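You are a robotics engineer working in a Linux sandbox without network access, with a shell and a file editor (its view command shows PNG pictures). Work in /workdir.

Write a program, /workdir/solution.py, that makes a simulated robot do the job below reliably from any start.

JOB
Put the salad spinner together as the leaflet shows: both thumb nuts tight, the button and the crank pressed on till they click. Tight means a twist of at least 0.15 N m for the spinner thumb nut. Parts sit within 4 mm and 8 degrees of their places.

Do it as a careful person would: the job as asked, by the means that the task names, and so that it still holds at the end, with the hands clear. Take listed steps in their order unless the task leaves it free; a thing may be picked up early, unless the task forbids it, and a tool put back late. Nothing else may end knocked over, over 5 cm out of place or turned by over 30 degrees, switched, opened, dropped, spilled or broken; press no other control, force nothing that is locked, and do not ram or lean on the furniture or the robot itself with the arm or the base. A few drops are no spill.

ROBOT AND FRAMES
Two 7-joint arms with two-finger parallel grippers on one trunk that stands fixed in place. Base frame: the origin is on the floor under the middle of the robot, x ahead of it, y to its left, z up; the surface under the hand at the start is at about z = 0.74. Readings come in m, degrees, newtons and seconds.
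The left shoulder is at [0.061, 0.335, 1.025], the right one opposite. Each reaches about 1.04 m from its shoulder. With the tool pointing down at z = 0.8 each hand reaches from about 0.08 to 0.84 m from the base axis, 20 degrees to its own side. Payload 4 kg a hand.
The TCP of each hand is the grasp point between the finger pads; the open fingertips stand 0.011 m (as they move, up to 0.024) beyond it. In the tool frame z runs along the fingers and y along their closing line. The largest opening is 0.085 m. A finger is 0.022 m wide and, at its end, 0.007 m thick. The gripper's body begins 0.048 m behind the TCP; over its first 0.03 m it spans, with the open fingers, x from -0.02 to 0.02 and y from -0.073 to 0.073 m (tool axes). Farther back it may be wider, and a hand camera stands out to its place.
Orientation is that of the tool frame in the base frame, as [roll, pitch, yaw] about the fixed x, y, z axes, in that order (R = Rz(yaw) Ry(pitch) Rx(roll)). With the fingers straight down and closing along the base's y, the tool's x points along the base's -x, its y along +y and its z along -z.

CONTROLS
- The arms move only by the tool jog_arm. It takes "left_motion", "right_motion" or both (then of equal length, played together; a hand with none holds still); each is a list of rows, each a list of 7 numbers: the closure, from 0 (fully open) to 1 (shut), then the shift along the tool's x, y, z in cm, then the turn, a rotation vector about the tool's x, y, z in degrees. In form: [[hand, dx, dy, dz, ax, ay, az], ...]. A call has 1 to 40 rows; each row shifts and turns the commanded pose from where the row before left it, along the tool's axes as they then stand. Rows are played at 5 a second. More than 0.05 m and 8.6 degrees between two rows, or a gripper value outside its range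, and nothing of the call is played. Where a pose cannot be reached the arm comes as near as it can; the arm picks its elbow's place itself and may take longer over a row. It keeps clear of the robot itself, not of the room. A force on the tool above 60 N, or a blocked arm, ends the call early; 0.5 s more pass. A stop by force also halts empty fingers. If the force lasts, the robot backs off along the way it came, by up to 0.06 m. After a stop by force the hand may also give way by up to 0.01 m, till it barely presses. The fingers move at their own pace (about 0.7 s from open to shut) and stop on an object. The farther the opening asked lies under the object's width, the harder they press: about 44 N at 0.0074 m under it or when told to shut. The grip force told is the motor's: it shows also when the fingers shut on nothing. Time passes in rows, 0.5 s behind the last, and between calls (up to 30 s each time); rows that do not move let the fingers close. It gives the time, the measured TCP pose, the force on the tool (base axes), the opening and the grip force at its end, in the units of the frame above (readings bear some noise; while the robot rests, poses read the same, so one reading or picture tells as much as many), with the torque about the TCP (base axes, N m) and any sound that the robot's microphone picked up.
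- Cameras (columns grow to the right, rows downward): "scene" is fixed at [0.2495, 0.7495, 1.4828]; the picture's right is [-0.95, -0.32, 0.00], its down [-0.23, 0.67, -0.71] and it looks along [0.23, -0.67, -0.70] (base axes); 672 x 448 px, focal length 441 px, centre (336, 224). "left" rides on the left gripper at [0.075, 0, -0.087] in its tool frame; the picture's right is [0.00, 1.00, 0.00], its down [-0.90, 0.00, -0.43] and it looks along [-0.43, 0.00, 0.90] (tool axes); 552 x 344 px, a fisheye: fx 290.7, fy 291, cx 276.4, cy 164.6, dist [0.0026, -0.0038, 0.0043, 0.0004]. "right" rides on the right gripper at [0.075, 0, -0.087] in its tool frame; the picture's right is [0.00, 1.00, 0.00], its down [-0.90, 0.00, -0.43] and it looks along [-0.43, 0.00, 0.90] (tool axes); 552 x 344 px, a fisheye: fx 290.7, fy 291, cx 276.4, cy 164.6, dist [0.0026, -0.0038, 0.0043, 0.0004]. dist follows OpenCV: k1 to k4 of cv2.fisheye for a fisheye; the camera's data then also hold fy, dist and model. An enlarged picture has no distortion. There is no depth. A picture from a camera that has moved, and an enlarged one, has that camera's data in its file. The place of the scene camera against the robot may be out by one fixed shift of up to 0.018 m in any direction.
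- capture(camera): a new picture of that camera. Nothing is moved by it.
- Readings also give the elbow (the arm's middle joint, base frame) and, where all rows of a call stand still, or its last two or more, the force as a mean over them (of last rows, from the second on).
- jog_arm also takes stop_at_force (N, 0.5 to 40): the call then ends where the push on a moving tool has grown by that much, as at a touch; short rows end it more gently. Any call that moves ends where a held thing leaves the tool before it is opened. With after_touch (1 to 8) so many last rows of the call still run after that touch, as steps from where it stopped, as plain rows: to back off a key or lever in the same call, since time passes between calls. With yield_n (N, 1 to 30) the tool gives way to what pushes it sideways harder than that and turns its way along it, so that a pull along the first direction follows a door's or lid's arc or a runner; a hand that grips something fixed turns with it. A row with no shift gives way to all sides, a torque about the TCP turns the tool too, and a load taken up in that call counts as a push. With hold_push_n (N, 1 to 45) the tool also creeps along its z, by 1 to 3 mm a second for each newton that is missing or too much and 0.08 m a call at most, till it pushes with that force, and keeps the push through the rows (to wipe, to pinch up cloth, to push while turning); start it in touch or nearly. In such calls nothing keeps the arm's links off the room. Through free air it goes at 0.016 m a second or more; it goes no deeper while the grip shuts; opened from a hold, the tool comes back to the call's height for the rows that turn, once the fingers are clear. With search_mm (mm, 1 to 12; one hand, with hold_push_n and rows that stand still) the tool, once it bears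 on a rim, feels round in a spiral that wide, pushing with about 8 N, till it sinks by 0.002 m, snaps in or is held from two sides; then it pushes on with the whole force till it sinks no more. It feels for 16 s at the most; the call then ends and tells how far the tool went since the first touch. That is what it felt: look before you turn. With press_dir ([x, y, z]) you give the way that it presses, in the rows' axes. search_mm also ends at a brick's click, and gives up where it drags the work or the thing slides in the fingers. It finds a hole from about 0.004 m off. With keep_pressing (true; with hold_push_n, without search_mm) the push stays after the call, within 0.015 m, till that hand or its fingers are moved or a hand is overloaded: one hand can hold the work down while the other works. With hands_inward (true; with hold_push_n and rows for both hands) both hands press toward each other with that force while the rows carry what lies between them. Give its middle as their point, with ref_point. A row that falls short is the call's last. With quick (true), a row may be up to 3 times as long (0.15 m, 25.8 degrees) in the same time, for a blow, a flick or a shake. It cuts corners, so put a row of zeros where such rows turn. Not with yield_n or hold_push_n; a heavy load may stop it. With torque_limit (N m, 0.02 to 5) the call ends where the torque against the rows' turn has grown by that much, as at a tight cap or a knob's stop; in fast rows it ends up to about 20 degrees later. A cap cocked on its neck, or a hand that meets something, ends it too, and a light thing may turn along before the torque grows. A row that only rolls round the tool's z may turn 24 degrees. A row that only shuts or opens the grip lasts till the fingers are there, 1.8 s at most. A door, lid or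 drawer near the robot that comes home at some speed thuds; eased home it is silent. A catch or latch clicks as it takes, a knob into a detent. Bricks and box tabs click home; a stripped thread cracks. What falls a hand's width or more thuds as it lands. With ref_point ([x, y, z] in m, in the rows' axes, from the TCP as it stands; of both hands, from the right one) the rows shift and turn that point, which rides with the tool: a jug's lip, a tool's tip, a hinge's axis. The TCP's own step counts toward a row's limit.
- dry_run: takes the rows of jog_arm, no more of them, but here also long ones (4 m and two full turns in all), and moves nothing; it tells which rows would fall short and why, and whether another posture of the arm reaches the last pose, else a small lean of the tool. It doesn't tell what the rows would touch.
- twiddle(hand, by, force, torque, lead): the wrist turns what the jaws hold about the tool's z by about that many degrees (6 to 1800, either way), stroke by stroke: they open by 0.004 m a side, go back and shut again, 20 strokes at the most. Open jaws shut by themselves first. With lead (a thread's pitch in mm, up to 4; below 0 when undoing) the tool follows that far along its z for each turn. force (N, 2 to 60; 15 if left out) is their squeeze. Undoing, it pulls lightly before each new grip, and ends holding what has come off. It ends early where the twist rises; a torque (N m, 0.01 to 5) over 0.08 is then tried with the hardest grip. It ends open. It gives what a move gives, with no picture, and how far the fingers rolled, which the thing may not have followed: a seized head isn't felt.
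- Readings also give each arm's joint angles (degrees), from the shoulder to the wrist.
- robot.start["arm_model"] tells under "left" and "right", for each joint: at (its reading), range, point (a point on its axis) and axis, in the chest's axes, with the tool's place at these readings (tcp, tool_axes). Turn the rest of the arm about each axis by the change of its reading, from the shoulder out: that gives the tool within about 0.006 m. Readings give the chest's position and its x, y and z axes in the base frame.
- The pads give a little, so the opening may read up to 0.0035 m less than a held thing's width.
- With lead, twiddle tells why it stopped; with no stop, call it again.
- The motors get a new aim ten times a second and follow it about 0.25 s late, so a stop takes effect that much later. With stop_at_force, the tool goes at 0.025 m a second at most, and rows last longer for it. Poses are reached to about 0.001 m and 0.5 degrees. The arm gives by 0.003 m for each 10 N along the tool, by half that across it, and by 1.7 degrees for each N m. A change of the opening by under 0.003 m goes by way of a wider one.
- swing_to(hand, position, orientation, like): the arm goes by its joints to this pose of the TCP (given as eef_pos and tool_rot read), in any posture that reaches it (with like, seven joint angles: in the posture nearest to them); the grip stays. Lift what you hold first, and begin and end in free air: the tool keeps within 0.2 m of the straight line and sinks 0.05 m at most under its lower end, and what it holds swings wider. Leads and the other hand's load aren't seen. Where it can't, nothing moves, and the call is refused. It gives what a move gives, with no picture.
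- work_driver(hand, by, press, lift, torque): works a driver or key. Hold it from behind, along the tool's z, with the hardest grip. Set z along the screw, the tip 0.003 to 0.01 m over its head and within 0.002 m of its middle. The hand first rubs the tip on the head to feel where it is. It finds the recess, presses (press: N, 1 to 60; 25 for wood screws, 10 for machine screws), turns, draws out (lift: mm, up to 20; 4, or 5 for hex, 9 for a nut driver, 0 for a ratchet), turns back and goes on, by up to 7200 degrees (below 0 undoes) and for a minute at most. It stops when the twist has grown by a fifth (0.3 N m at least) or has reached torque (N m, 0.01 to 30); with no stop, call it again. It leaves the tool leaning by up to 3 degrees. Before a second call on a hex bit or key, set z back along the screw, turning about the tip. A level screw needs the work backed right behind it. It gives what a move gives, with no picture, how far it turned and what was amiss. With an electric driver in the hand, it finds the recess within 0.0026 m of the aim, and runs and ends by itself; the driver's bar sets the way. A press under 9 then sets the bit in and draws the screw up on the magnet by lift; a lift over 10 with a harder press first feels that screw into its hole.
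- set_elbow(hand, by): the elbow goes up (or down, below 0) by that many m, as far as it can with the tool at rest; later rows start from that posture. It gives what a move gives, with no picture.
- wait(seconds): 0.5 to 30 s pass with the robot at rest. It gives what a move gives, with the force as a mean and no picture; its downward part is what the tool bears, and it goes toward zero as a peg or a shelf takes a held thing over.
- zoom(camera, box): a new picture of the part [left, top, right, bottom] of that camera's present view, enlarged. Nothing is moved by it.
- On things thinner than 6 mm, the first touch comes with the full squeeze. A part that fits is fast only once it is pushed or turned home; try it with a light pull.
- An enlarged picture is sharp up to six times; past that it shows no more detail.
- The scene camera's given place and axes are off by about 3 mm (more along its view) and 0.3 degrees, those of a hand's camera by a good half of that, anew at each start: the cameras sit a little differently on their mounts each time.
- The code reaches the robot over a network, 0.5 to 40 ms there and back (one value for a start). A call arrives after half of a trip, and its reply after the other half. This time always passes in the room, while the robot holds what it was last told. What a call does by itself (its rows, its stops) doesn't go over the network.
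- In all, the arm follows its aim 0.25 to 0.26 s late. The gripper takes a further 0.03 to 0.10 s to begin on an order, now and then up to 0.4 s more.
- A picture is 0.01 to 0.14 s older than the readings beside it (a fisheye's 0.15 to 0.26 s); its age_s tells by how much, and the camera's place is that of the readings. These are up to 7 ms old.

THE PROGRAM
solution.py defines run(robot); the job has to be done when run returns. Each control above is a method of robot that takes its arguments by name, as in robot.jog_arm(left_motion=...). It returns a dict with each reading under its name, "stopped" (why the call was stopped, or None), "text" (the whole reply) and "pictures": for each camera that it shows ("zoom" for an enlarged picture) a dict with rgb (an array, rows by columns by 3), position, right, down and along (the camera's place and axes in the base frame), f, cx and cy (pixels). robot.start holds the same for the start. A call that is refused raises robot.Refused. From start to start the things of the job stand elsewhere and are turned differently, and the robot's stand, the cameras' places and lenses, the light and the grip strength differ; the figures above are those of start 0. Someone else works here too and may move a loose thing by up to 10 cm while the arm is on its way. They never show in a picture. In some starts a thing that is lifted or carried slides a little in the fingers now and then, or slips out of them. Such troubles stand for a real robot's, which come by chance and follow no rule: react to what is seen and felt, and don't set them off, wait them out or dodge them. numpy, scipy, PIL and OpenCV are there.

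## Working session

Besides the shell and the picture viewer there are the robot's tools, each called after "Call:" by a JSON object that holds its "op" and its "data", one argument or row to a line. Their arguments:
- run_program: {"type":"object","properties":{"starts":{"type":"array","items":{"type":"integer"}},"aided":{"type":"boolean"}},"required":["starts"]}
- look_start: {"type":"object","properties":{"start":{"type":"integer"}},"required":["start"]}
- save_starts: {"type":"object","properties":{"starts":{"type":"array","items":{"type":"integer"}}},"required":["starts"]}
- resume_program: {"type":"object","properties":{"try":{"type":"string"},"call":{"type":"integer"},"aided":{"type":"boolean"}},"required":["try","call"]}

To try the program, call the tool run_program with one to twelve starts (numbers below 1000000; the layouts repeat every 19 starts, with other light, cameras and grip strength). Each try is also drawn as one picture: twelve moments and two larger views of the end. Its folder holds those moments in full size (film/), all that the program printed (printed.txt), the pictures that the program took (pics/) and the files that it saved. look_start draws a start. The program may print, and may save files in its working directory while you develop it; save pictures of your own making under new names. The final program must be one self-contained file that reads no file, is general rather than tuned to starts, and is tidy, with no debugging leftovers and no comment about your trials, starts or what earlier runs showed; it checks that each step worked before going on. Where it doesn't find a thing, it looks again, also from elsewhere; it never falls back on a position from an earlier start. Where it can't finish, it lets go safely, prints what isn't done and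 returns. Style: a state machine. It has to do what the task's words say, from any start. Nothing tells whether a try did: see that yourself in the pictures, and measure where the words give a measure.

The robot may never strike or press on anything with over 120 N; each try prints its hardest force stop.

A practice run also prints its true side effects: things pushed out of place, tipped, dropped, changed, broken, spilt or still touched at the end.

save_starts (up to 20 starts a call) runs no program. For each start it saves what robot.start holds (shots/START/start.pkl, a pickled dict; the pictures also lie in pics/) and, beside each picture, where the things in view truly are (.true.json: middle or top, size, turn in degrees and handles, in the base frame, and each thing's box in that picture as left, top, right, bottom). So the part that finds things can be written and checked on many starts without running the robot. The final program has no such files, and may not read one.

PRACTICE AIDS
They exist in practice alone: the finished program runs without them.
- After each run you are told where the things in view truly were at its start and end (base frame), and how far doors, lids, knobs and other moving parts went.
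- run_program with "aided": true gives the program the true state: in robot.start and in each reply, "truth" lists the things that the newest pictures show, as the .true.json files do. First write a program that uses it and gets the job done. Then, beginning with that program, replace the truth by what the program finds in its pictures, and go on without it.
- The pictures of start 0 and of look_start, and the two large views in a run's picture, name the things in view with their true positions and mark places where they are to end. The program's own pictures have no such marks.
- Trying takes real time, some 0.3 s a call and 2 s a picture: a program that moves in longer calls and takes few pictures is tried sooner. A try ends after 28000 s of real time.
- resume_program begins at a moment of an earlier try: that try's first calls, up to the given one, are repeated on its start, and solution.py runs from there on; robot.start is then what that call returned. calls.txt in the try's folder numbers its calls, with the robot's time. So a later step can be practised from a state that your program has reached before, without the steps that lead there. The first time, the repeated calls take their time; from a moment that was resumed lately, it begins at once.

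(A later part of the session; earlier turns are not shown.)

View /workdir/runs/002_start0/pics/001_zoom.png

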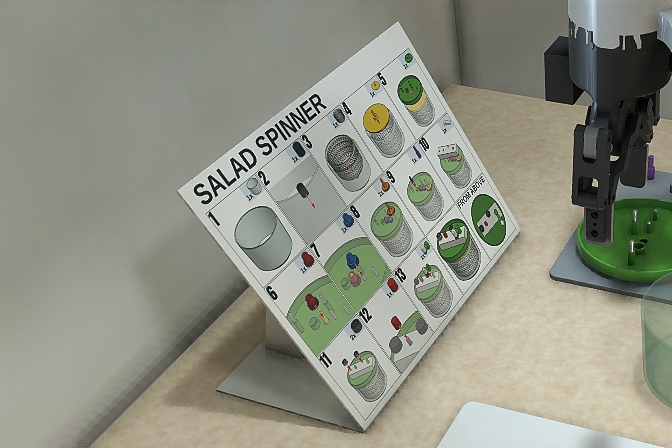

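View /workdir/runs/002_start0/pics/005_zoom.png

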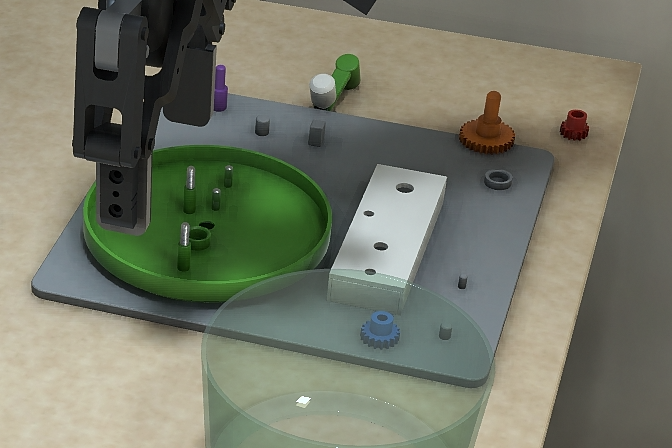

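View /workdir/runs/002_start0/film.png

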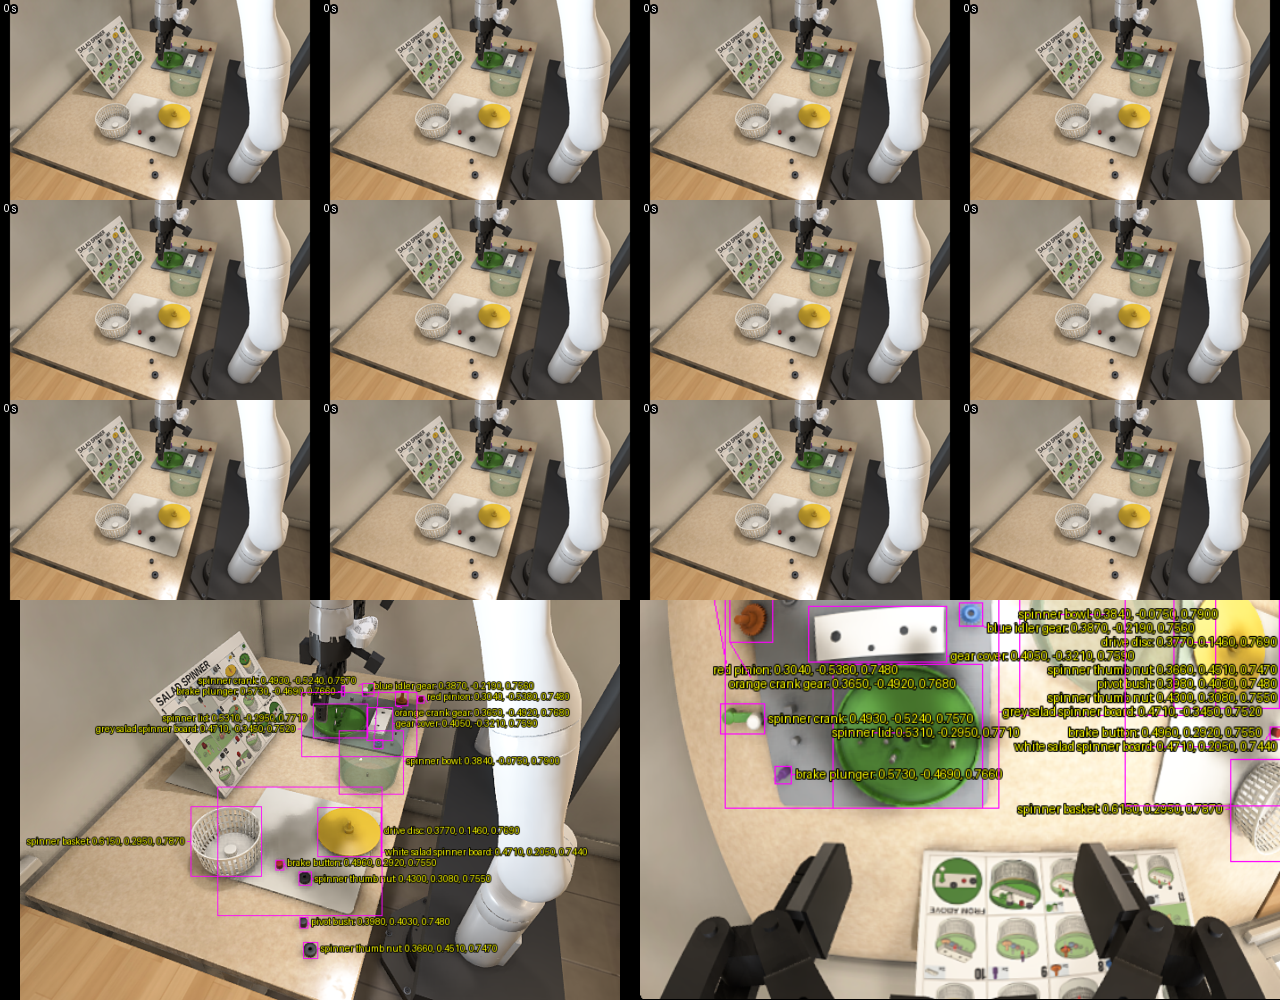

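```bash
cd /workdir; cat > tab.py <<'EOF'
import json,pickle,numpy as np,cv2
from collections import defaultdict
D=defaultdict(list)
for s in range(19):
    t=json.load(open(f'shots/{s}/pics/000_scene.true.json'))['things']
    st=pickle.load(open(f'shots/{s}/start.pkl','rb'))
    print(s,len(t),st['left_eef_pos'],st['right_eef_pos'],st['chest position'],st['chest axes'][0], st['pictures']['scene']['position'],st['pictures']['scene']['f'],st['pictures']['left']['f'],st['pictures']['right']['f'])
    for x in t: D[x['name']].append((s,x['centre'],x['yaw'],x['tilt'],x['size'],x['foot_top_z']))
for k,v in D.items():
    print(k)
    for a in v: print('  ',*a)
ims=[cv2.imread(f'shots/{s}/pics/000_scene.png') for s in range(19)]
ims.append(ims[0]*0)
for j in range(0,20,6):
    ii=(ims[j:j+6]+[ims[-1]]*6)[:6]
    cv2.imwrite(f'sheet{j//6}.png',np.vstack([np.hstack(ii[i:i+2]) for i in range(0,6,2)]))
EOF
python3 tab.py
```

```text
0 16 [0.4478, 0.1041, 1.0637] [0.4933, -0.2286, 1.0567] [-0.0001, 0.0001, 1.0248] [1.0, 0.0004, 0.0] [0.2495 0.7495 1.4828] 441.2 290.7 290.7
1 16 [0.4422, 0.1254, 1.0491] [0.4888, -0.2373, 1.0518] [0.0, 0.0001, 1.0247] [1.0, 0.0004, 0.0] [ 0.135  -0.1659  1.8813] 615.4 290.7 290.7
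2 16 [0.5246, 0.3442, 1.0165] [0.4532, -0.0774, 1.1162] [0.0, -0.0001, 1.0248] [1.0, 0.0, 0.0] [-0.0608 -0.3825  1.5749] 561.5 290.7 290.7
3 16 [0.4883, 0.2386, 1.0697] [0.4527, -0.0806, 1.0916] [-0.0002, -0.0002, 1.0247] [1.0, 0.0, 0.0] [0.1011 0.8099 1.4663] 501.7 290.7 290.7
4 16 [0.4125, 0.2031, 1.0835] [0.4999, -0.2131, 1.013] [-0.0001, 0.0, 1.0248] [1.0, 0.0004, 0.0] [ 0.156  -0.0213  1.8884] 498.5 290.7 290.7
5 16 [0.4423, 0.1265, 1.0429] [0.4383, -0.3213, 1.0518] [-0.0, 0.0001, 1.0248] [1.0, 0.0004, 0.0] [ 0.1863 -0.2281  1.8636] 495.6 290.7 290.7
6 16 [0.5041, 0.2028, 1.0528] [0.4688, -0.2751, 1.0437] [-0.0001, 0.0001, 1.0248] [1.0, 0.0004, 0.0] [ 0.2139 -0.0024  1.9297] 550.2 290.7 290.7
7 16 [0.456, 0.0599, 1.1183] [0.4364, -0.3241, 1.1152] [-0.0, -0.0001, 1.025] [1.0, 0.0004, 0.0] [-0.007  -0.1422  1.8802] 601.5 290.7 290.7
8 16 [0.4349, 0.1493, 1.0994] [0.4234, -0.1792, 1.1175] [-0.0, 0.0001, 1.0248] [1.0, 0.0, 0.0] [ 0.2527 -0.2293  1.8924] 614.4 290.7 290.7
9 16 [0.4381, 0.1399, 1.0793] [0.4526, -0.3012, 1.0917] [-0.0, 0.0, 1.025] [1.0, 0.0004, 0.0] [-0.2119 -0.5255  1.6691] 469.3 290.7 290.7
10 16 [0.4331, 0.1543, 1.0713] [0.4328, -0.155, 1.1137] [-0.0001, -0.0001, 1.0247] [1.0, 0.0004, 0.0] [-0.3018  0.7811  2.2873] 615.4 290.7 290.7
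11 16 [0.4286, 0.1662, 1.0664] [0.4695, -0.2736, 1.0395] [-0.0001, -0.0002, 1.0248] [1.0, 0.0004, 0.0] [ 0.0543 -0.1079  1.8499] 604.3 290.7 290.7
12 16 [0.4499, 0.3046, 1.0452] [0.4333, -0.1539, 1.052] [-0.0001, 0.0, 1.0248] [1.0, 0.0004, 0.0] [-1.4000e-03  1.0849e+00  1.5989e+00] 615.4 290.7 290.7
13 16 [0.5381, 0.0745, 1.0661] [0.4686, -0.2755, 1.0206] [0.0002, 0.0, 1.0248] [1.0, 0.0004, 0.0] [ 0.0643 -0.1658  1.8448] 601.8 290.7 290.7
14 16 [0.4496, 0.0964, 1.0774] [0.4029, -0.2223, 1.0935] [-0.0001, -0.0, 1.0248] [1.0, 0.0, 0.0] [ 0.0146 -0.0732  1.8697] 599.8 290.7 290.7
15 16 [0.3955, 0.2346, 1.1138] [0.4293, -0.1648, 1.0893] [-0.0, -0.0, 1.0249] [1.0, 0.0004, 0.0] [-0.0325  0.817   1.4027] 606.6 290.7 290.7
16 16 [0.3746, 0.0369, 1.0411] [0.4667, -0.3804, 1.0621] [-0.0001, 0.0001, 1.0247] [1.0, 0.0004, 0.0] [-0.2411  0.3596  1.64  ] 536.3 290.7 290.7
17 16 [0.4516, 0.3027, 1.0452] [0.5072, -0.1947, 1.0154] [0.0002, -0.0, 1.0249] [1.0, 0.0, 0.0] [ 0.0897 -0.1136  1.8249] 615.4 290.7 290.7
18 16 [0.4852, 0.2447, 1.0405] [0.5174, -0.1662, 1.0231] [-0.0001, -0.0001, 1.025] [1.0, 0.0, 0.0] [ 0.0907 -0.0405  1.8557] 592.5 290.7 290.7
spinner bowl
   0 [0.384, -0.075, 0.79] 1.0 0 [0.17, 0.17, 0.1] [0.74, 0.84]
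   1 [0.588, -0.072, 0.79] -95.0 0 [0.17, 0.17, 0.1] [0.74, 0.84]
   2 [0.503, 0.13, 0.79] -81.0 0 [0.17, 0.17, 0.1] [0.74, 0.84]
   3 [0.544, 0.027, 0.79] 175.0 0 [0.17, 0.17, 0.1] [0.74, 0.84]
   4 [0.405, 0.009, 0.79] -1.0 0 [0.17, 0.17, 0.1] [0.74, 0.84]
   5 [0.507, -0.018, 0.79] -80.0 0 [0.17, 0.17, 0.1] [0.74, 0.84]
   6 [0.513, -0.028, 0.79] -84.0 0 [0.17, 0.17, 0.1] [0.74, 0.84]
   7 [0.425, -0.131, 0.79] -94.0 0 [0.17, 0.17, 0.1] [0.74, 0.84]
   8 [0.519, -0.115, 0.79] -96.0 0 [0.17, 0.17, 0.1] [0.74, 0.84]
   9 [0.455, -0.023, 0.79] -11.0 0 [0.17, 0.17, 0.1] [0.74, 0.84]
   10 [0.502, -0.027, 0.79] -179.0 0 [0.17, 0.17, 0.1] [0.74, 0.84]
   11 [0.415, -0.033, 0.79] -173.0 0 [0.17, 0.17, 0.1] [0.74, 0.84]
   12 [0.431, -0.031, 0.79] 176.0 0 [0.17, 0.17, 0.1] [0.74, 0.84]
   13 [0.48, -0.077, 0.79] -4.0 0 [0.17, 0.17, 0.1] [0.74, 0.84]
   14 [0.473, -0.013, 0.79] -74.0 0 [0.17, 0.17, 0.1] [0.74, 0.84]
   15 [0.531, 0.037, 0.79] -98.0 0 [0.17, 0.17, 0.1] [0.74, 0.84]
   16 [0.486, -0.067, 0.79] 82.0 0 [0.17, 0.17, 0.1] [0.74, 0.84]
   17 [0.471, 0.035, 0.79] -101.0 0 [0.17, 0.17, 0.1] [0.74, 0.84]
   18 [0.441, 0.018, 0.79] -90.0 0 [0.17, 0.17, 0.1] [0.74, 0.84]
pivot bush
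   0 [0.398, 0.403, 0.748] 71.0 0 [0.016, 0.016, 0.016] [0.74, 0.756]
   1 [0.586, 0.133, 0.756] -96.0 0 [0.016, 0.016, 0.016] [0.748, 0.764]
   2 [0.28, 0.482, 0.748] 17.0 0 [0.016, 0.016, 0.016] [0.74, 0.756]
   3 [0.3, 0.462, 0.748] 54.0 90 [0.016, 0.016, 0.016] [0.738, 0.758]
   4 [0.522, 0.196, 0.756] 129.0 0 [0.016, 0.016, 0.016] [0.748, 0.764]
   5 [0.622, 0.211, 0.756] 178.0 0 [0.016, 0.016, 0.016] [0.748, 0.764]
   6 [0.58, 0.089, 0.748] -1.0 90 [0.016, 0.016, 0.016] [0.738, 0.758]
   7 [0.292, -0.031, 0.748] 161.0 0 [0.016, 0.016, 0.016] [0.74, 0.756]
   8 [0.422, 0.223, 0.756] 21.0 0 [0.016, 0.016, 0.016] [0.748, 0.764]
   9 [0.419, 0.517, 0.748] -110.0 0 [0.016, 0.016, 0.016] [0.74, 0.756]
   10 [0.3, 0.454, 0.748] 4.0 0 [0.016, 0.016, 0.016] [0.74, 0.756]
   11 [0.447, 0.317, 0.756] 62.0 0 [0.016, 0.016, 0.016] [0.748, 0.764]
   12 [0.23, 0.342, 0.748] 130.0 0 [0.016, 0.016, 0.016] [0.74, 0.756]
   13 [0.642, 0.169, 0.756] -29.0 0 [0.016, 0.016, 0.016] [0.748, 0.764]
   14 [0.295, 0.342, 0.756] -18.0 0 [0.016, 0.016, 0.016] [0.748, 0.764]
   15 [0.459, 0.435, 0.756] -114.0 0 [0.016, 0.016, 0.016] [0.748, 0.764]
   16 [0.601, 0.222, 0.748] 92.0 90 [0.016, 0.016, 0.016] [0.738, 0.758]
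   17 [0.267, 0.379, 0.756] -126.0 0 [0.016, 0.016, 0.016] [0.748, 0.764]
   18 [0.401, 0.506, 0.748] -10.0 0 [0.016, 0.016, 0.016] [0.74, 0.756]
spinner basket
   0 [0.615, 0.295, 0.787] 162.0 0 [0.151, 0.151, 0.078] [0.748, 0.826]
   1 [0.713, 0.303, 0.787] -158.0 0 [0.151, 0.151, 0.078] [0.748, 0.826]
   2 [0.584, 0.495, 0.787] 74.0 0 [0.151, 0.151, 0.078] [0.748, 0.826]
   3 [0.609, 0.449, 0.787] -123.0 0 [0.151, 0.151, 0.078] [0.748, 0.826]
   4 [0.526, 0.45, 0.787] -128.0 0 [0.151, 0.151, 0.078] [0.748, 0.826]
   5 [0.459, 0.389, 0.787] -47.0 0 [0.151, 0.151, 0.078] [0.748, 0.826]
   6 [0.401, 0.443, 0.784] 117.0 5 [0.151, 0.151, 0.078] [0.736, 0.831]
   7 [0.486, 0.296, 0.787] -25.0 0 [0.151, 0.151, 0.078] [0.748, 0.826]
   8 [0.538, 0.297, 0.787] -170.0 0 [0.151, 0.151, 0.078] [0.748, 0.826]
   9 [0.578, 0.324, 0.787] 156.0 0 [0.151, 0.151, 0.078] [0.748, 0.826]
   10 [0.611, 0.299, 0.787] -88.0 0 [0.151, 0.151, 0.078] [0.748, 0.826]
   11 [0.575, 0.313, 0.787] -3.0 0 [0.151, 0.151, 0.078] [0.748, 0.826]
   12 [0.517, 0.388, 0.787] 147.0 0 [0.151, 0.151, 0.078] [0.748, 0.826]
   13 [0.616, 0.336, 0.787] -50.0 0 [0.151, 0.151, 0.078] [0.748, 0.826]
   14 [0.57, 0.365, 0.787] 168.0 0 [0.151, 0.151, 0.078] [0.748, 0.826]
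   15 [0.636, 0.409, 0.787] 81.0 8 [0.151, 0.151, 0.078] [0.736, 0.837]
   16 [0.476, 0.39, 0.785] -72.0 5 [0.151, 0.151, 0.078] [0.737, 0.833]
   17 [0.547, 0.34, 0.787] 8.0 0 [0.151, 0.151, 0.078] [0.748, 0.826]
   18 [0.547, 0.404, 0.787] 57.0 0 [0.151, 0.151, 0.078] [0.748, 0.826]
drive disc
   0 [0.377, 0.146, 0.769] 10.0 0 [0.153, 0.153, 0.042] [0.748, 0.79]
   1 [0.485, 0.132, 0.769] -90.0 0 [0.153, 0.153, 0.042] [0.748, 0.79]
   2 [0.395, 0.339, 0.769] -90.0 0 [0.153, 0.153, 0.042] [0.748, 0.79]
   3 [0.395, 0.239, 0.769] -90.0 0 [0.153, 0.153, 0.042] [0.748, 0.79]
   4 [0.395, 0.239, 0.769] -90.0 0 [0.153, 0.153, 0.042] [0.748, 0.79]
   5 [0.395, 0.189, 0.769] -90.0 0 [0.153, 0.153, 0.042] [0.748, 0.79]
   6 [0.349, 0.204, 0.769] -176.0 0 [0.153, 0.153, 0.042] [0.748, 0.79]
   7 [0.345, 0.089, 0.769] -90.0 0 [0.153, 0.153, 0.042] [0.748, 0.79]
   8 [0.421, 0.113, 0.769] -90.0 0 [0.153, 0.153, 0.042] [0.748, 0.79]
   9 [0.344, 0.225, 0.769] -172.0 0 [0.153, 0.153, 0.042] [0.748, 0.79]
   10 [0.395, 0.189, 0.769] -90.0 0 [0.153, 0.153, 0.042] [0.748, 0.79]
   11 [0.37, 0.189, 0.769] 177.0 0 [0.153, 0.153, 0.042] [0.748, 0.79]
   12 [0.307, 0.222, 0.769] -81.0 0 [0.153, 0.153, 0.042] [0.748, 0.79]
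   13 [0.445, 0.139, 0.769] -90.0 0 [0.153, 0.153, 0.042] [0.748, 0.79]
   14 [0.343, 0.221, 0.769] -89.0 0 [0.153, 0.153, 0.042] [0.748, 0.79]
   15 [0.395, 0.239, 0.769] -90.0 0 [0.153, 0.153, 0.042] [0.748, 0.79]
   16 [0.357, 0.181, 0.769] -85.0 0 [0.153, 0.153, 0.042] [0.748, 0.79]
   17 [0.345, 0.239, 0.769] -90.0 0 [0.153, 0.153, 0.042] [0.748, 0.79]
   18 [0.328, 0.213, 0.769] 180.0 0 [0.153, 0.153, 0.042] [0.748, 0.79]
spinner lid
   0 [0.531, -0.295, 0.771] -90.0 0 [0.176, 0.176, 0.046] [0.748, 0.794]
   1 [0.63, -0.287, 0.771] -89.0 0 [0.176, 0.176, 0.046] [0.748, 0.794]
   2 [0.531, -0.095, 0.771] -90.0 0 [0.176, 0.176, 0.046] [0.748, 0.794]
   3 [0.531, -0.195, 0.771] -90.0 0 [0.176, 0.176, 0.046] [0.748, 0.794]
   4 [0.531, -0.195, 0.771] -90.0 0 [0.176, 0.176, 0.046] [0.748, 0.794]
   5 [0.473, -0.26, 0.771] -79.0 0 [0.176, 0.176, 0.046] [0.748, 0.794]
   6 [0.531, -0.245, 0.771] -90.0 0 [0.176, 0.176, 0.046] [0.748, 0.794]
   7 [0.481, -0.345, 0.771] -90.0 0 [0.176, 0.176, 0.046] [0.748, 0.794]
   8 [0.581, -0.345, 0.771] -90.0 0 [0.176, 0.176, 0.046] [0.748, 0.794]
   9 [0.481, -0.245, 0.771] -90.0 0 [0.176, 0.176, 0.046] [0.748, 0.794]
   10 [0.531, -0.245, 0.771] -90.0 0 [0.176, 0.176, 0.046] [0.748, 0.794]
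   11 [0.481, -0.245, 0.771] -90.0 0 [0.176, 0.176, 0.046] [0.748, 0.794]
   12 [0.48, -0.25, 0.771] -91.0 0 [0.176, 0.176, 0.046] [0.748, 0.794]
   13 [0.581, -0.295, 0.771] -90.0 0 [0.176, 0.176, 0.046] [0.748, 0.794]
   14 [0.481, -0.245, 0.771] -90.0 0 [0.176, 0.176, 0.046] [0.748, 0.794]
   15 [0.531, -0.195, 0.771] -90.0 0 [0.176, 0.176, 0.046] [0.748, 0.794]
   16 [0.491, -0.326, 0.771] 179.0 0 [0.176, 0.176, 0.046] [0.748, 0.794]
   17 [0.475, -0.192, 0.771] -92.0 0 [0.176, 0.176, 0.046] [0.748, 0.794]
   18 [0.481, -0.195, 0.771] -90.0 0 [0.176, 0.176, 0.046] [0.748, 0.794]
red pinion
   0 [0.304, -0.538, 0.748] 22.0 0 [0.02, 0.02, 0.017] [0.74, 0.757]
   1 [0.465, -0.049, 0.748] -151.0 0 [0.02, 0.02, 0.017] [0.74, 0.757]
   2 [0.317, 0.052, 0.748] -107.0 0 [0.02, 0.02, 0.017] [0.74, 0.757]
   3 [0.301, -0.331, 0.752] -100.0 29 [0.02, 0.02, 0.017] [0.739, 0.765]
   4 [0.543, 0.141, 0.748] 158.0 0 [0.02, 0.02, 0.017] [0.74, 0.757]
   5 [0.317, -0.217, 0.756] 170.0 0 [0.02, 0.02, 0.017] [0.748, 0.765]
   6 [0.324, -0.07, 0.748] -49.0 0 [0.02, 0.02, 0.017] [0.74, 0.757]
   7 [0.558, -0.151, 0.748] -117.0 0 [0.02, 0.02, 0.017] [0.74, 0.757]
   8 [0.456, -0.633, 0.748] -77.0 0 [0.02, 0.02, 0.017] [0.74, 0.757]
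   9 [0.334, -0.552, 0.748] -110.0 0 [0.02, 0.02, 0.017] [0.74, 0.757]
   10 [0.339, -0.361, 0.756] 163.0 0 [0.02, 0.02, 0.017] [0.748, 0.765]
   11 [0.274, -0.083, 0.748] 90.0 0 [0.02, 0.02, 0.017] [0.74, 0.757]
   12 [0.417, -0.444, 0.756] 174.0 0 [0.02, 0.02, 0.017] [0.748, 0.765]
   13 [0.511, -0.478, 0.756] -112.0 0 [0.02, 0.02, 0.017] [0.748, 0.765]
   14 [0.331, 0.083, 0.748] -178.0 0 [0.02, 0.02, 0.017] [0.74, 0.757]
   15 [0.341, 0.08, 0.748] 107.0 0 [0.02, 0.02, 0.017] [0.74, 0.757]
   16 [0.341, -0.186, 0.752] -179.0 31 [0.02, 0.02, 0.017] [0.74, 0.765]
   17 [0.44, -0.405, 0.748] 0.0 0 [0.02, 0.02, 0.017] [0.74, 0.757]
   18 [0.362, -0.118, 0.756] 130.0 0 [0.02, 0.02, 0.017] [0.748, 0.765]
blue idler gear
   0 [0.387, -0.219, 0.756] 62.0 0 [0.024, 0.024, 0.017] [0.748, 0.765]
   1 [0.657, -0.407, 0.756] -158.0 0 [0.024, 0.024, 0.017] [0.748, 0.765]
   2 [0.523, -0.34, 0.748] -175.0 0 [0.024, 0.024, 0.017] [0.74, 0.757]
   3 [0.323, -0.047, 0.748] 137.0 0 [0.024, 0.024, 0.017] [0.74, 0.757]
   4 [0.281, -0.052, 0.748] -127.0 0 [0.024, 0.024, 0.017] [0.74, 0.757]
   5 [0.471, -0.444, 0.756] -64.0 0 [0.024, 0.024, 0.017] [0.748, 0.765]
   6 [0.418, -0.452, 0.754] 30.0 33 [0.024, 0.024, 0.017] [0.737, 0.77]
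   7 [0.359, -0.264, 0.756] 130.0 0 [0.024, 0.024, 0.017] [0.748, 0.765]
   8 [0.372, -0.09, 0.748] 108.0 0 [0.024, 0.024, 0.017] [0.74, 0.757]
   9 [0.283, -0.563, 0.748] -67.0 0 [0.024, 0.024, 0.017] [0.74, 0.757]
   10 [0.325, 0.015, 0.748] 116.0 0 [0.024, 0.024, 0.017] [0.74, 0.757]
   11 [0.546, -0.376, 0.756] 133.0 0 [0.024, 0.024, 0.017] [0.748, 0.765]
   12 [0.296, -0.038, 0.748] 46.0 0 [0.024, 0.024, 0.017] [0.74, 0.757]
   13 [0.338, -0.449, 0.748] -144.0 0 [0.024, 0.024, 0.017] [0.74, 0.757]
   14 [0.328, -0.185, 0.756] 35.0 0 [0.024, 0.024, 0.017] [0.748, 0.765]
   15 [0.3, 0.019, 0.748] 96.0 0 [0.024, 0.024, 0.017] [0.74, 0.757]
   16 [0.254, -0.308, 0.754] 151.0 33 [0.024, 0.024, 0.017] [0.738, 0.769]
   17 [0.354, -0.102, 0.756] 87.0 0 [0.024, 0.024, 0.017] [0.748, 0.765]
   18 [0.353, -0.187, 0.756] -18.0 0 [0.024, 0.024, 0.017] [0.748, 0.765]
orange crank gear
   0 [0.365, -0.492, 0.768] -144.0 0 [0.04, 0.04, 0.04] [0.748, 0.788]
   1 [0.421, -0.113, 0.76] -34.0 0 [0.04, 0.04, 0.04] [0.74, 0.78]
   2 [0.289, -0.041, 0.76] -75.0 0 [0.04, 0.04, 0.04] [0.74, 0.78]
   3 [0.537, -0.432, 0.76] 179.0 0 [0.04, 0.04, 0.04] [0.74, 0.78]
   4 [0.4, -0.453, 0.76] 100.0 0 [0.04, 0.04, 0.04] [0.74, 0.78]
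   5 [0.363, -0.062, 0.76] 33.0 0 [0.04, 0.04, 0.04] [0.74, 0.78]
   6 [0.292, -0.25, 0.764] 70.0 13 [0.04, 0.04, 0.04] [0.739, 0.789]
   7 [0.371, -0.486, 0.768] 44.0 0 [0.04, 0.04, 0.04] [0.748, 0.788]
   8 [0.352, -0.147, 0.76] -164.0 0 [0.04, 0.04, 0.04] [0.74, 0.78]
   9 [0.248, -0.003, 0.76] -25.0 0 [0.04, 0.04, 0.04] [0.74, 0.78]
   10 [0.577, -0.401, 0.768] -89.0 0 [0.04, 0.04, 0.04] [0.748, 0.788]
   11 [0.266, -0.455, 0.766] -15.0 20 [0.04, 0.04, 0.04] [0.738, 0.793]
   12 [0.279, 0.022, 0.76] -128.0 0 [0.04, 0.04, 0.04] [0.74, 0.78]
   13 [0.652, -0.423, 0.768] -150.0 0 [0.04, 0.04, 0.04] [0.748, 0.788]
   14 [0.27, -0.258, 0.768] 12.0 0 [0.04, 0.04, 0.04] [0.748, 0.788]
   15 [0.329, -0.31, 0.768] 94.0 0 [0.04, 0.04, 0.04] [0.748, 0.788]
   16 [0.259, -0.149, 0.76] 67.0 0 [0.04, 0.04, 0.04] [0.74, 0.78]
   17 [0.292, -0.216, 0.768] -95.0 0 [0.04, 0.04, 0.04] [0.748, 0.788]
   18 [0.46, -0.386, 0.768] 103.0 0 [0.04, 0.04, 0.04] [0.748, 0.788]
brake plunger
   0 [0.573, -0.469, 0.766] -123.0 0 [0.013, 0.013, 0.036] [0.748, 0.784]
   1 [0.694, -0.608, 0.758] 161.0 0 [0.013, 0.013, 0.036] [0.74, 0.776]
   2 [0.493, -0.222, 0.766] -178.0 0 [0.013, 0.013, 0.036] [0.748, 0.784]
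   3 [0.338, -0.404, 0.758] 105.0 0 [0.013, 0.013, 0.036] [0.74, 0.776]
   4 [0.296, -0.212, 0.758] -168.0 0 [0.013, 0.013, 0.036] [0.74, 0.776]
   5 [0.294, -0.289, 0.758] 66.0 0 [0.013, 0.013, 0.036] [0.74, 0.776]
   6 [0.387, -0.149, 0.766] 52.0 0 [0.013, 0.013, 0.036] [0.748, 0.784]
   7 [0.233, -0.248, 0.746] 90.0 90 [0.013, 0.013, 0.036] [0.737, 0.756]
   8 [0.461, -0.567, 0.746] -179.0 90 [0.013, 0.013, 0.036] [0.738, 0.754]
   9 [0.366, -0.421, 0.766] 177.0 0 [0.013, 0.013, 0.036] [0.748, 0.784]
   10 [0.406, -0.553, 0.758] -106.0 0 [0.013, 0.013, 0.036] [0.74, 0.776]
   11 [0.457, -0.39, 0.766] -109.0 0 [0.013, 0.013, 0.036] [0.748, 0.784]
   12 [0.512, -0.405, 0.766] 35.0 0 [0.013, 0.013, 0.036] [0.748, 0.784]
   13 [0.368, -0.526, 0.746] 3.0 90 [0.013, 0.013, 0.036] [0.738, 0.754]
   14 [0.322, -0.098, 0.758] -71.0 0 [0.013, 0.013, 0.036] [0.74, 0.776]
   15 [0.459, -0.439, 0.758] 42.0 0 [0.013, 0.013, 0.036] [0.74, 0.776]
   16 [0.305, -0.57, 0.758] 33.0 0 [0.013, 0.013, 0.036] [0.74, 0.776]
   17 [0.311, -0.03, 0.758] -145.0 0 [0.013, 0.013, 0.036] [0.74, 0.776]
   18 [0.227, -0.385, 0.758] 58.0 0 [0.013, 0.013, 0.036] [0.74, 0.776]
gear cover
   0 [0.405, -0.321, 0.759] -90.0 0 [0.146, 0.052, 0.023] [0.748, 0.771]
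   1 [0.461, -0.468, 0.759] 32.0 0 [0.146, 0.052, 0.023] [0.748, 0.771]
   2 [0.405, -0.121, 0.759] -90.0 0 [0.146, 0.052, 0.023] [0.748, 0.771]
   3 [0.405, -0.221, 0.759] -90.0 0 [0.146, 0.052, 0.023] [0.748, 0.771]
   4 [0.405, -0.221, 0.759] -90.0 0 [0.146, 0.052, 0.023] [0.748, 0.771]
   5 [0.36, -0.474, 0.756] 143.0 7 [0.146, 0.052, 0.023] [0.74, 0.772]
   6 [0.405, -0.271, 0.759] -90.0 0 [0.146, 0.052, 0.023] [0.748, 0.771]
   7 [0.355, -0.371, 0.759] -90.0 0 [0.146, 0.052, 0.023] [0.748, 0.771]
   8 [0.455, -0.371, 0.759] -90.0 0 [0.146, 0.052, 0.023] [0.748, 0.771]
   9 [0.478, -0.467, 0.757] -167.0 7 [0.146, 0.052, 0.023] [0.74, 0.773]
   10 [0.405, -0.271, 0.759] -90.0 0 [0.146, 0.052, 0.023] [0.748, 0.771]
   11 [0.301, -0.34, 0.759] 25.0 0 [0.146, 0.052, 0.023] [0.748, 0.771]
   12 [0.282, -0.179, 0.759] -97.0 0 [0.146, 0.052, 0.023] [0.748, 0.771]
   13 [0.455, -0.321, 0.759] -90.0 0 [0.146, 0.052, 0.023] [0.748, 0.771]
   14 [0.326, -0.468, 0.757] -44.0 5 [0.146, 0.052, 0.023] [0.74, 0.775]
   15 [0.405, -0.221, 0.759] -90.0 0 [0.146, 0.052, 0.023] [0.748, 0.771]
   16 [0.355, -0.321, 0.759] -90.0 0 [0.146, 0.052, 0.023] [0.748, 0.771]
   17 [0.318, -0.336, 0.759] -9.0 0 [0.146, 0.052, 0.023] [0.748, 0.771]
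   18 [0.332, -0.404, 0.758] -167.0 9 [0.146, 0.052, 0.023] [0.74, 0.776]
spinner thumb nut
   0 [0.366, 0.451, 0.747] 90.0 0 [0.025, 0.025, 0.014] [0.74, 0.754]
   0 [0.43, 0.308, 0.755] -13.0 0 [0.025, 0.025, 0.014] [0.748, 0.762]
   1 [0.419, 0.004, 0.747] -117.0 0 [0.025, 0.025, 0.014] [0.74, 0.754]
   1 [0.689, 0.103, 0.755] -19.0 0 [0.025, 0.025, 0.014] [0.748, 0.762]
   2 [0.356, 0.176, 0.747] -129.0 0 [0.025, 0.025, 0.014] [0.74, 0.754]
   2 [0.435, 0.512, 0.755] 151.0 0 [0.025, 0.025, 0.014] [0.748, 0.762]
   3 [0.52, 0.196, 0.755] 73.0 0 [0.025, 0.025, 0.014] [0.748, 0.762]
   3 [0.282, 0.18, 0.747] -153.0 0 [0.025, 0.025, 0.014] [0.74, 0.754]
   4 [0.613, 0.19, 0.755] -49.0 0 [0.025, 0.025, 0.014] [0.748, 0.762]
   4 [0.304, 0.364, 0.751] 70.0 41 [0.025, 0.025, 0.014] [0.735, 0.768]
   5 [0.583, 0.111, 0.755] 171.0 0 [0.025, 0.025, 0.014] [0.748, 0.762]
   5 [0.35, 0.02, 0.747] 133.0 0 [0.025, 0.025, 0.014] [0.74, 0.754]
   6 [0.341, 0.01, 0.747] -137.0 0 [0.025, 0.025, 0.014] [0.74, 0.754]
   6 [0.619, 0.099, 0.752] -16.0 45 [0.025, 0.025, 0.014] [0.735, 0.768]
   7 [0.266, 0.253, 0.755] -108.0 0 [0.025, 0.025, 0.014] [0.748, 0.762]
   7 [0.477, 0.148, 0.755] 7.0 0 [0.025, 0.025, 0.014] [0.748, 0.762]
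   8 [0.556, 0.115, 0.755] -178.0 0 [0.025, 0.025, 0.014] [0.748, 0.762]
   8 [0.648, -0.088, 0.747] 39.0 0 [0.025, 0.025, 0.014] [0.74, 0.754]
   9 [0.244, 0.057, 0.747] -36.0 0 [0.025, 0.025, 0.014] [0.74, 0.754]
   9 [0.315, -0.026, 0.747] -134.0 0 [0.025, 0.025, 0.014] [0.74, 0.754]
   10 [0.357, -0.072, 0.747] -21.0 0 [0.025, 0.025, 0.014] [0.74, 0.754]
   10 [0.443, 0.385, 0.755] 2.0 0 [0.025, 0.025, 0.014] [0.748, 0.762]
   11 [0.32, 0.515, 0.747] 88.0 0 [0.025, 0.025, 0.014] [0.74, 0.754]
   11 [0.428, 0.523, 0.747] 159.0 0 [0.025, 0.025, 0.014] [0.74, 0.754]
   12 [0.553, 0.194, 0.755] 21.0 0 [0.025, 0.025, 0.014] [0.748, 0.762]
   12 [0.567, 0.045, 0.747] 16.0 0 [0.025, 0.025, 0.014] [0.74, 0.754]
   13 [0.383, 0.271, 0.755] -41.0 0 [0.025, 0.025, 0.014] [0.748, 0.762]
   13 [0.638, 0.082, 0.755] -63.0 0 [0.025, 0.025, 0.014] [0.748, 0.762]
   14 [0.276, 0.041, 0.747] 21.0 0 [0.025, 0.025, 0.014] [0.74, 0.754]
   14 [0.522, 0.173, 0.755] -28.0 0 [0.025, 0.025, 0.014] [0.748, 0.762]
   15 [0.58, 0.533, 0.747] -96.0 0 [0.025, 0.025, 0.014] [0.74, 0.754]
   15 [0.574, 0.169, 0.755] -151.0 0 [0.025, 0.025, 0.014] [0.748, 0.762]
   16 [0.54, 0.24, 0.755] 159.0 0 [0.025, 0.025, 0.014] [0.748, 0.762]
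   16 [0.544, 0.174, 0.755] 30.0 0 [0.025, 0.025, 0.014] [0.748, 0.762]
   17 [0.353, 0.451, 0.755] 27.0 0 [0.025, 0.025, 0.014] [0.748, 0.762]
   17 [0.274, 0.056, 0.747] -115.0 0 [0.025, 0.025, 0.014] [0.74, 0.754]
   18 [0.358, 0.383, 0.755] -94.0 0 [0.025, 0.025, 0.014] [0.748, 0.762]
   18 [0.264, 0.034, 0.747] 67.0 0 [0.025, 0.025, 0.014] [0.74, 0.754]
brake button
   0 [0.496, 0.292, 0.755] -62.0 0 [0.016, 0.016, 0.014] [0.748, 0.762]
   1 [0.665, 0.435, 0.747] 138.0 0 [0.016, 0.016, 0.014] [0.74, 0.754]
   2 [0.528, 0.345, 0.755] 47.0 0 [0.016, 0.016, 0.014] [0.748, 0.762]
   3 [0.349, 0.348, 0.755] -106.0 0 [0.016, 0.016, 0.014] [0.748, 0.762]
   4 [0.409, 0.137, 0.747] -178.0 0 [0.016, 0.016, 0.014] [0.74, 0.754]
   5 [0.326, 0.362, 0.755] 23.0 0 [0.016, 0.016, 0.014] [0.748, 0.762]
   6 [0.547, 0.291, 0.755] -120.0 0 [0.016, 0.016, 0.014] [0.748, 0.762]
   7 [0.269, 0.2, 0.755] -41.0 0 [0.016, 0.016, 0.014] [0.748, 0.762]
   8 [0.418, 0.358, 0.747] 109.0 0 [0.016, 0.016, 0.014] [0.74, 0.754]
   9 [0.414, 0.389, 0.755] 91.0 0 [0.016, 0.016, 0.014] [0.748, 0.762]
   10 [0.336, 0.066, 0.747] -19.0 0 [0.016, 0.016, 0.014] [0.74, 0.754]
   11 [0.278, 0.302, 0.755] 144.0 0 [0.016, 0.016, 0.014] [0.748, 0.762]
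   12 [0.386, 0.371, 0.755] 108.0 0 [0.016, 0.016, 0.014] [0.748, 0.762]
   13 [0.431, 0.346, 0.755] 18.0 0 [0.016, 0.016, 0.014] [0.748, 0.762]
   14 [0.573, 0.219, 0.755] 64.0 0 [0.016, 0.016, 0.014] [0.748, 0.762]
   15 [0.539, 0.241, 0.755] 101.0 0 [0.016, 0.016, 0.014] [0.748, 0.762]
   16 [0.269, 0.005, 0.747] -72.0 0 [0.016, 0.016, 0.014] [0.74, 0.754]
   17 [0.392, 0.372, 0.755] -29.0 0 [0.016, 0.016, 0.014] [0.748, 0.762]
   18 [0.348, 0.493, 0.747] 152.0 0 [0.016, 0.016, 0.014] [0.74, 0.754]
spinner crank
   0 [0.493, -0.524, 0.757] 169.0 22 [0.02, 0.063, 0.046] [0.724, 0.79]
   1 [0.41, -0.197, 0.761] -86.0 32 [0.02, 0.063, 0.046] [0.725, 0.798]
   2 [0.38, -0.287, 0.765] 78.0 22 [0.02, 0.063, 0.046] [0.732, 0.798]
   3 [0.534, -0.387, 0.758] 146.0 90 [0.02, 0.063, 0.046] [0.747, 0.768]
   4 [0.546, -0.382, 0.765] -117.0 22 [0.02, 0.063, 0.046] [0.732, 0.798]
   5 [0.55, -0.469, 0.75] -144.0 90 [0.02, 0.063, 0.046] [0.739, 0.76]
   6 [0.496, -0.507, 0.757] 149.0 22 [0.02, 0.063, 0.046] [0.724, 0.79]
   7 [0.518, -0.629, 0.757] 120.0 22 [0.02, 0.063, 0.046] [0.724, 0.79]
   8 [0.572, -0.501, 0.766] -63.0 24 [0.02, 0.063, 0.046] [0.732, 0.8]
   9 [0.329, -0.344, 0.765] -86.0 22 [0.02, 0.063, 0.046] [0.732, 0.798]
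   10 [0.481, -0.486, 0.757] 87.0 22 [0.02, 0.063, 0.046] [0.724, 0.79]
   11 [0.356, -0.45, 0.754] 99.0 89 [0.02, 0.063, 0.046] [0.737, 0.771]
   12 [0.333, -0.399, 0.765] -139.0 22 [0.02, 0.063, 0.046] [0.732, 0.798]
   13 [0.575, -0.523, 0.75] 171.0 90 [0.02, 0.063, 0.046] [0.739, 0.76]
   14 [0.559, -0.506, 0.757] 42.0 22 [0.02, 0.063, 0.046] [0.724, 0.79]
   15 [0.307, -0.099, 0.761] -151.0 32 [0.02, 0.063, 0.046] [0.725, 0.798]
   16 [0.345, -0.551, 0.75] 56.0 90 [0.02, 0.063, 0.046] [0.739, 0.76]
   17 [0.497, -0.377, 0.765] -127.0 22 [0.02, 0.063, 0.046] [0.732, 0.798]
   18 [0.526, -0.402, 0.761] -31.0 32 [0.02, 0.063, 0.046] [0.725, 0.798]
grey salad spinner board
   0 [0.471, -0.345, 0.752] -90.0 0 [0.3, 0.32, 0.024] [0.74, 0.764]
   1 [0.57, -0.338, 0.752] -89.0 0 [0.3, 0.32, 0.024] [0.74, 0.764]
   2 [0.471, -0.145, 0.752] -90.0 0 [0.3, 0.32, 0.024] [0.74, 0.764]
   3 [0.471, -0.245, 0.752] -90.0 0 [0.3, 0.32, 0.024] [0.74, 0.764]
   4 [0.471, -0.245, 0.752] -90.0 0 [0.3, 0.32, 0.024] [0.74, 0.764]
   5 [0.471, -0.295, 0.752] -90.0 0 [0.3, 0.32, 0.024] [0.74, 0.764]
   6 [0.471, -0.295, 0.752] -90.0 0 [0.3, 0.32, 0.024] [0.74, 0.764]
   7 [0.421, -0.395, 0.752] -90.0 0 [0.3, 0.32, 0.024] [0.74, 0.764]
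   8 [0.521, -0.395, 0.752] -90.0 0 [0.3, 0.32, 0.024] [0.74, 0.764]
   9 [0.421, -0.295, 0.752] -90.0 0 [0.3, 0.32, 0.024] [0.74, 0.764]
   10 [0.471, -0.295, 0.752] -90.0 0 [0.3, 0.32, 0.024] [0.74, 0.764]
   11 [0.421, -0.295, 0.752] -90.0 0 [0.3, 0.32, 0.024] [0.74, 0.764]
   12 [0.419, -0.3, 0.752] -91.0 0 [0.3, 0.32, 0.024] [0.74, 0.764]
   13 [0.521, -0.345, 0.752] -90.0 0 [0.3, 0.32, 0.024] [0.74, 0.764]
   14 [0.421, -0.295, 0.752] -90.0 0 [0.3, 0.32, 0.024] [0.74, 0.764]
   15 [0.471, -0.245, 0.752] -90.0 0 [0.3, 0.32, 0.024] [0.74, 0.764]
   16 [0.421, -0.345, 0.752] -90.0 0 [0.3, 0.32, 0.024] [0.74, 0.764]
   17 [0.414, -0.24, 0.752] -92.0 0 [0.3, 0.32, 0.024] [0.74, 0.764]
   18 [0.421, -0.245, 0.752] -90.0 0 [0.3, 0.32, 0.024] [0.74, 0.764]
white salad spinner board
   0 [0.471, 0.205, 0.744] -90.0 0 [0.3, 0.32, 0.008] [0.74, 0.748]
   1 [0.561, 0.198, 0.744] -90.0 0 [0.3, 0.32, 0.008] [0.74, 0.748]
   2 [0.471, 0.405, 0.744] -90.0 0 [0.3, 0.32, 0.008] [0.74, 0.748]
   3 [0.471, 0.305, 0.744] -90.0 0 [0.3, 0.32, 0.008] [0.74, 0.748]
   4 [0.471, 0.305, 0.744] -90.0 0 [0.3, 0.32, 0.008] [0.74, 0.748]
   5 [0.471, 0.255, 0.744] -90.0 0 [0.3, 0.32, 0.008] [0.74, 0.748]
   6 [0.471, 0.255, 0.744] -90.0 0 [0.3, 0.32, 0.008] [0.74, 0.748]
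   7 [0.421, 0.155, 0.744] -90.0 0 [0.3, 0.32, 0.008] [0.74, 0.748]
   8 [0.521, 0.155, 0.744] -90.0 0 [0.3, 0.32, 0.008] [0.74, 0.748]
   9 [0.421, 0.255, 0.744] -90.0 0 [0.3, 0.32, 0.008] [0.74, 0.748]
   10 [0.471, 0.255, 0.744] -90.0 0 [0.3, 0.32, 0.008] [0.74, 0.748]
   11 [0.421, 0.255, 0.744] -90.0 0 [0.3, 0.32, 0.008] [0.74, 0.748]
   12 [0.421, 0.255, 0.744] -90.0 0 [0.3, 0.32, 0.008] [0.74, 0.748]
   13 [0.521, 0.205, 0.744] -90.0 0 [0.3, 0.32, 0.008] [0.74, 0.748]
   14 [0.417, 0.288, 0.744] -89.0 0 [0.3, 0.32, 0.008] [0.74, 0.748]
   15 [0.471, 0.305, 0.744] -90.0 0 [0.3, 0.32, 0.008] [0.74, 0.748]
   16 [0.417, 0.214, 0.744] -91.0 0 [0.3, 0.32, 0.008] [0.74, 0.748]
   17 [0.421, 0.305, 0.744] -90.0 0 [0.3, 0.32, 0.008] [0.74, 0.748]
   18 [0.421, 0.305, 0.744] -90.0 0 [0.3, 0.32, 0.008] [0.74, 0.748]
```

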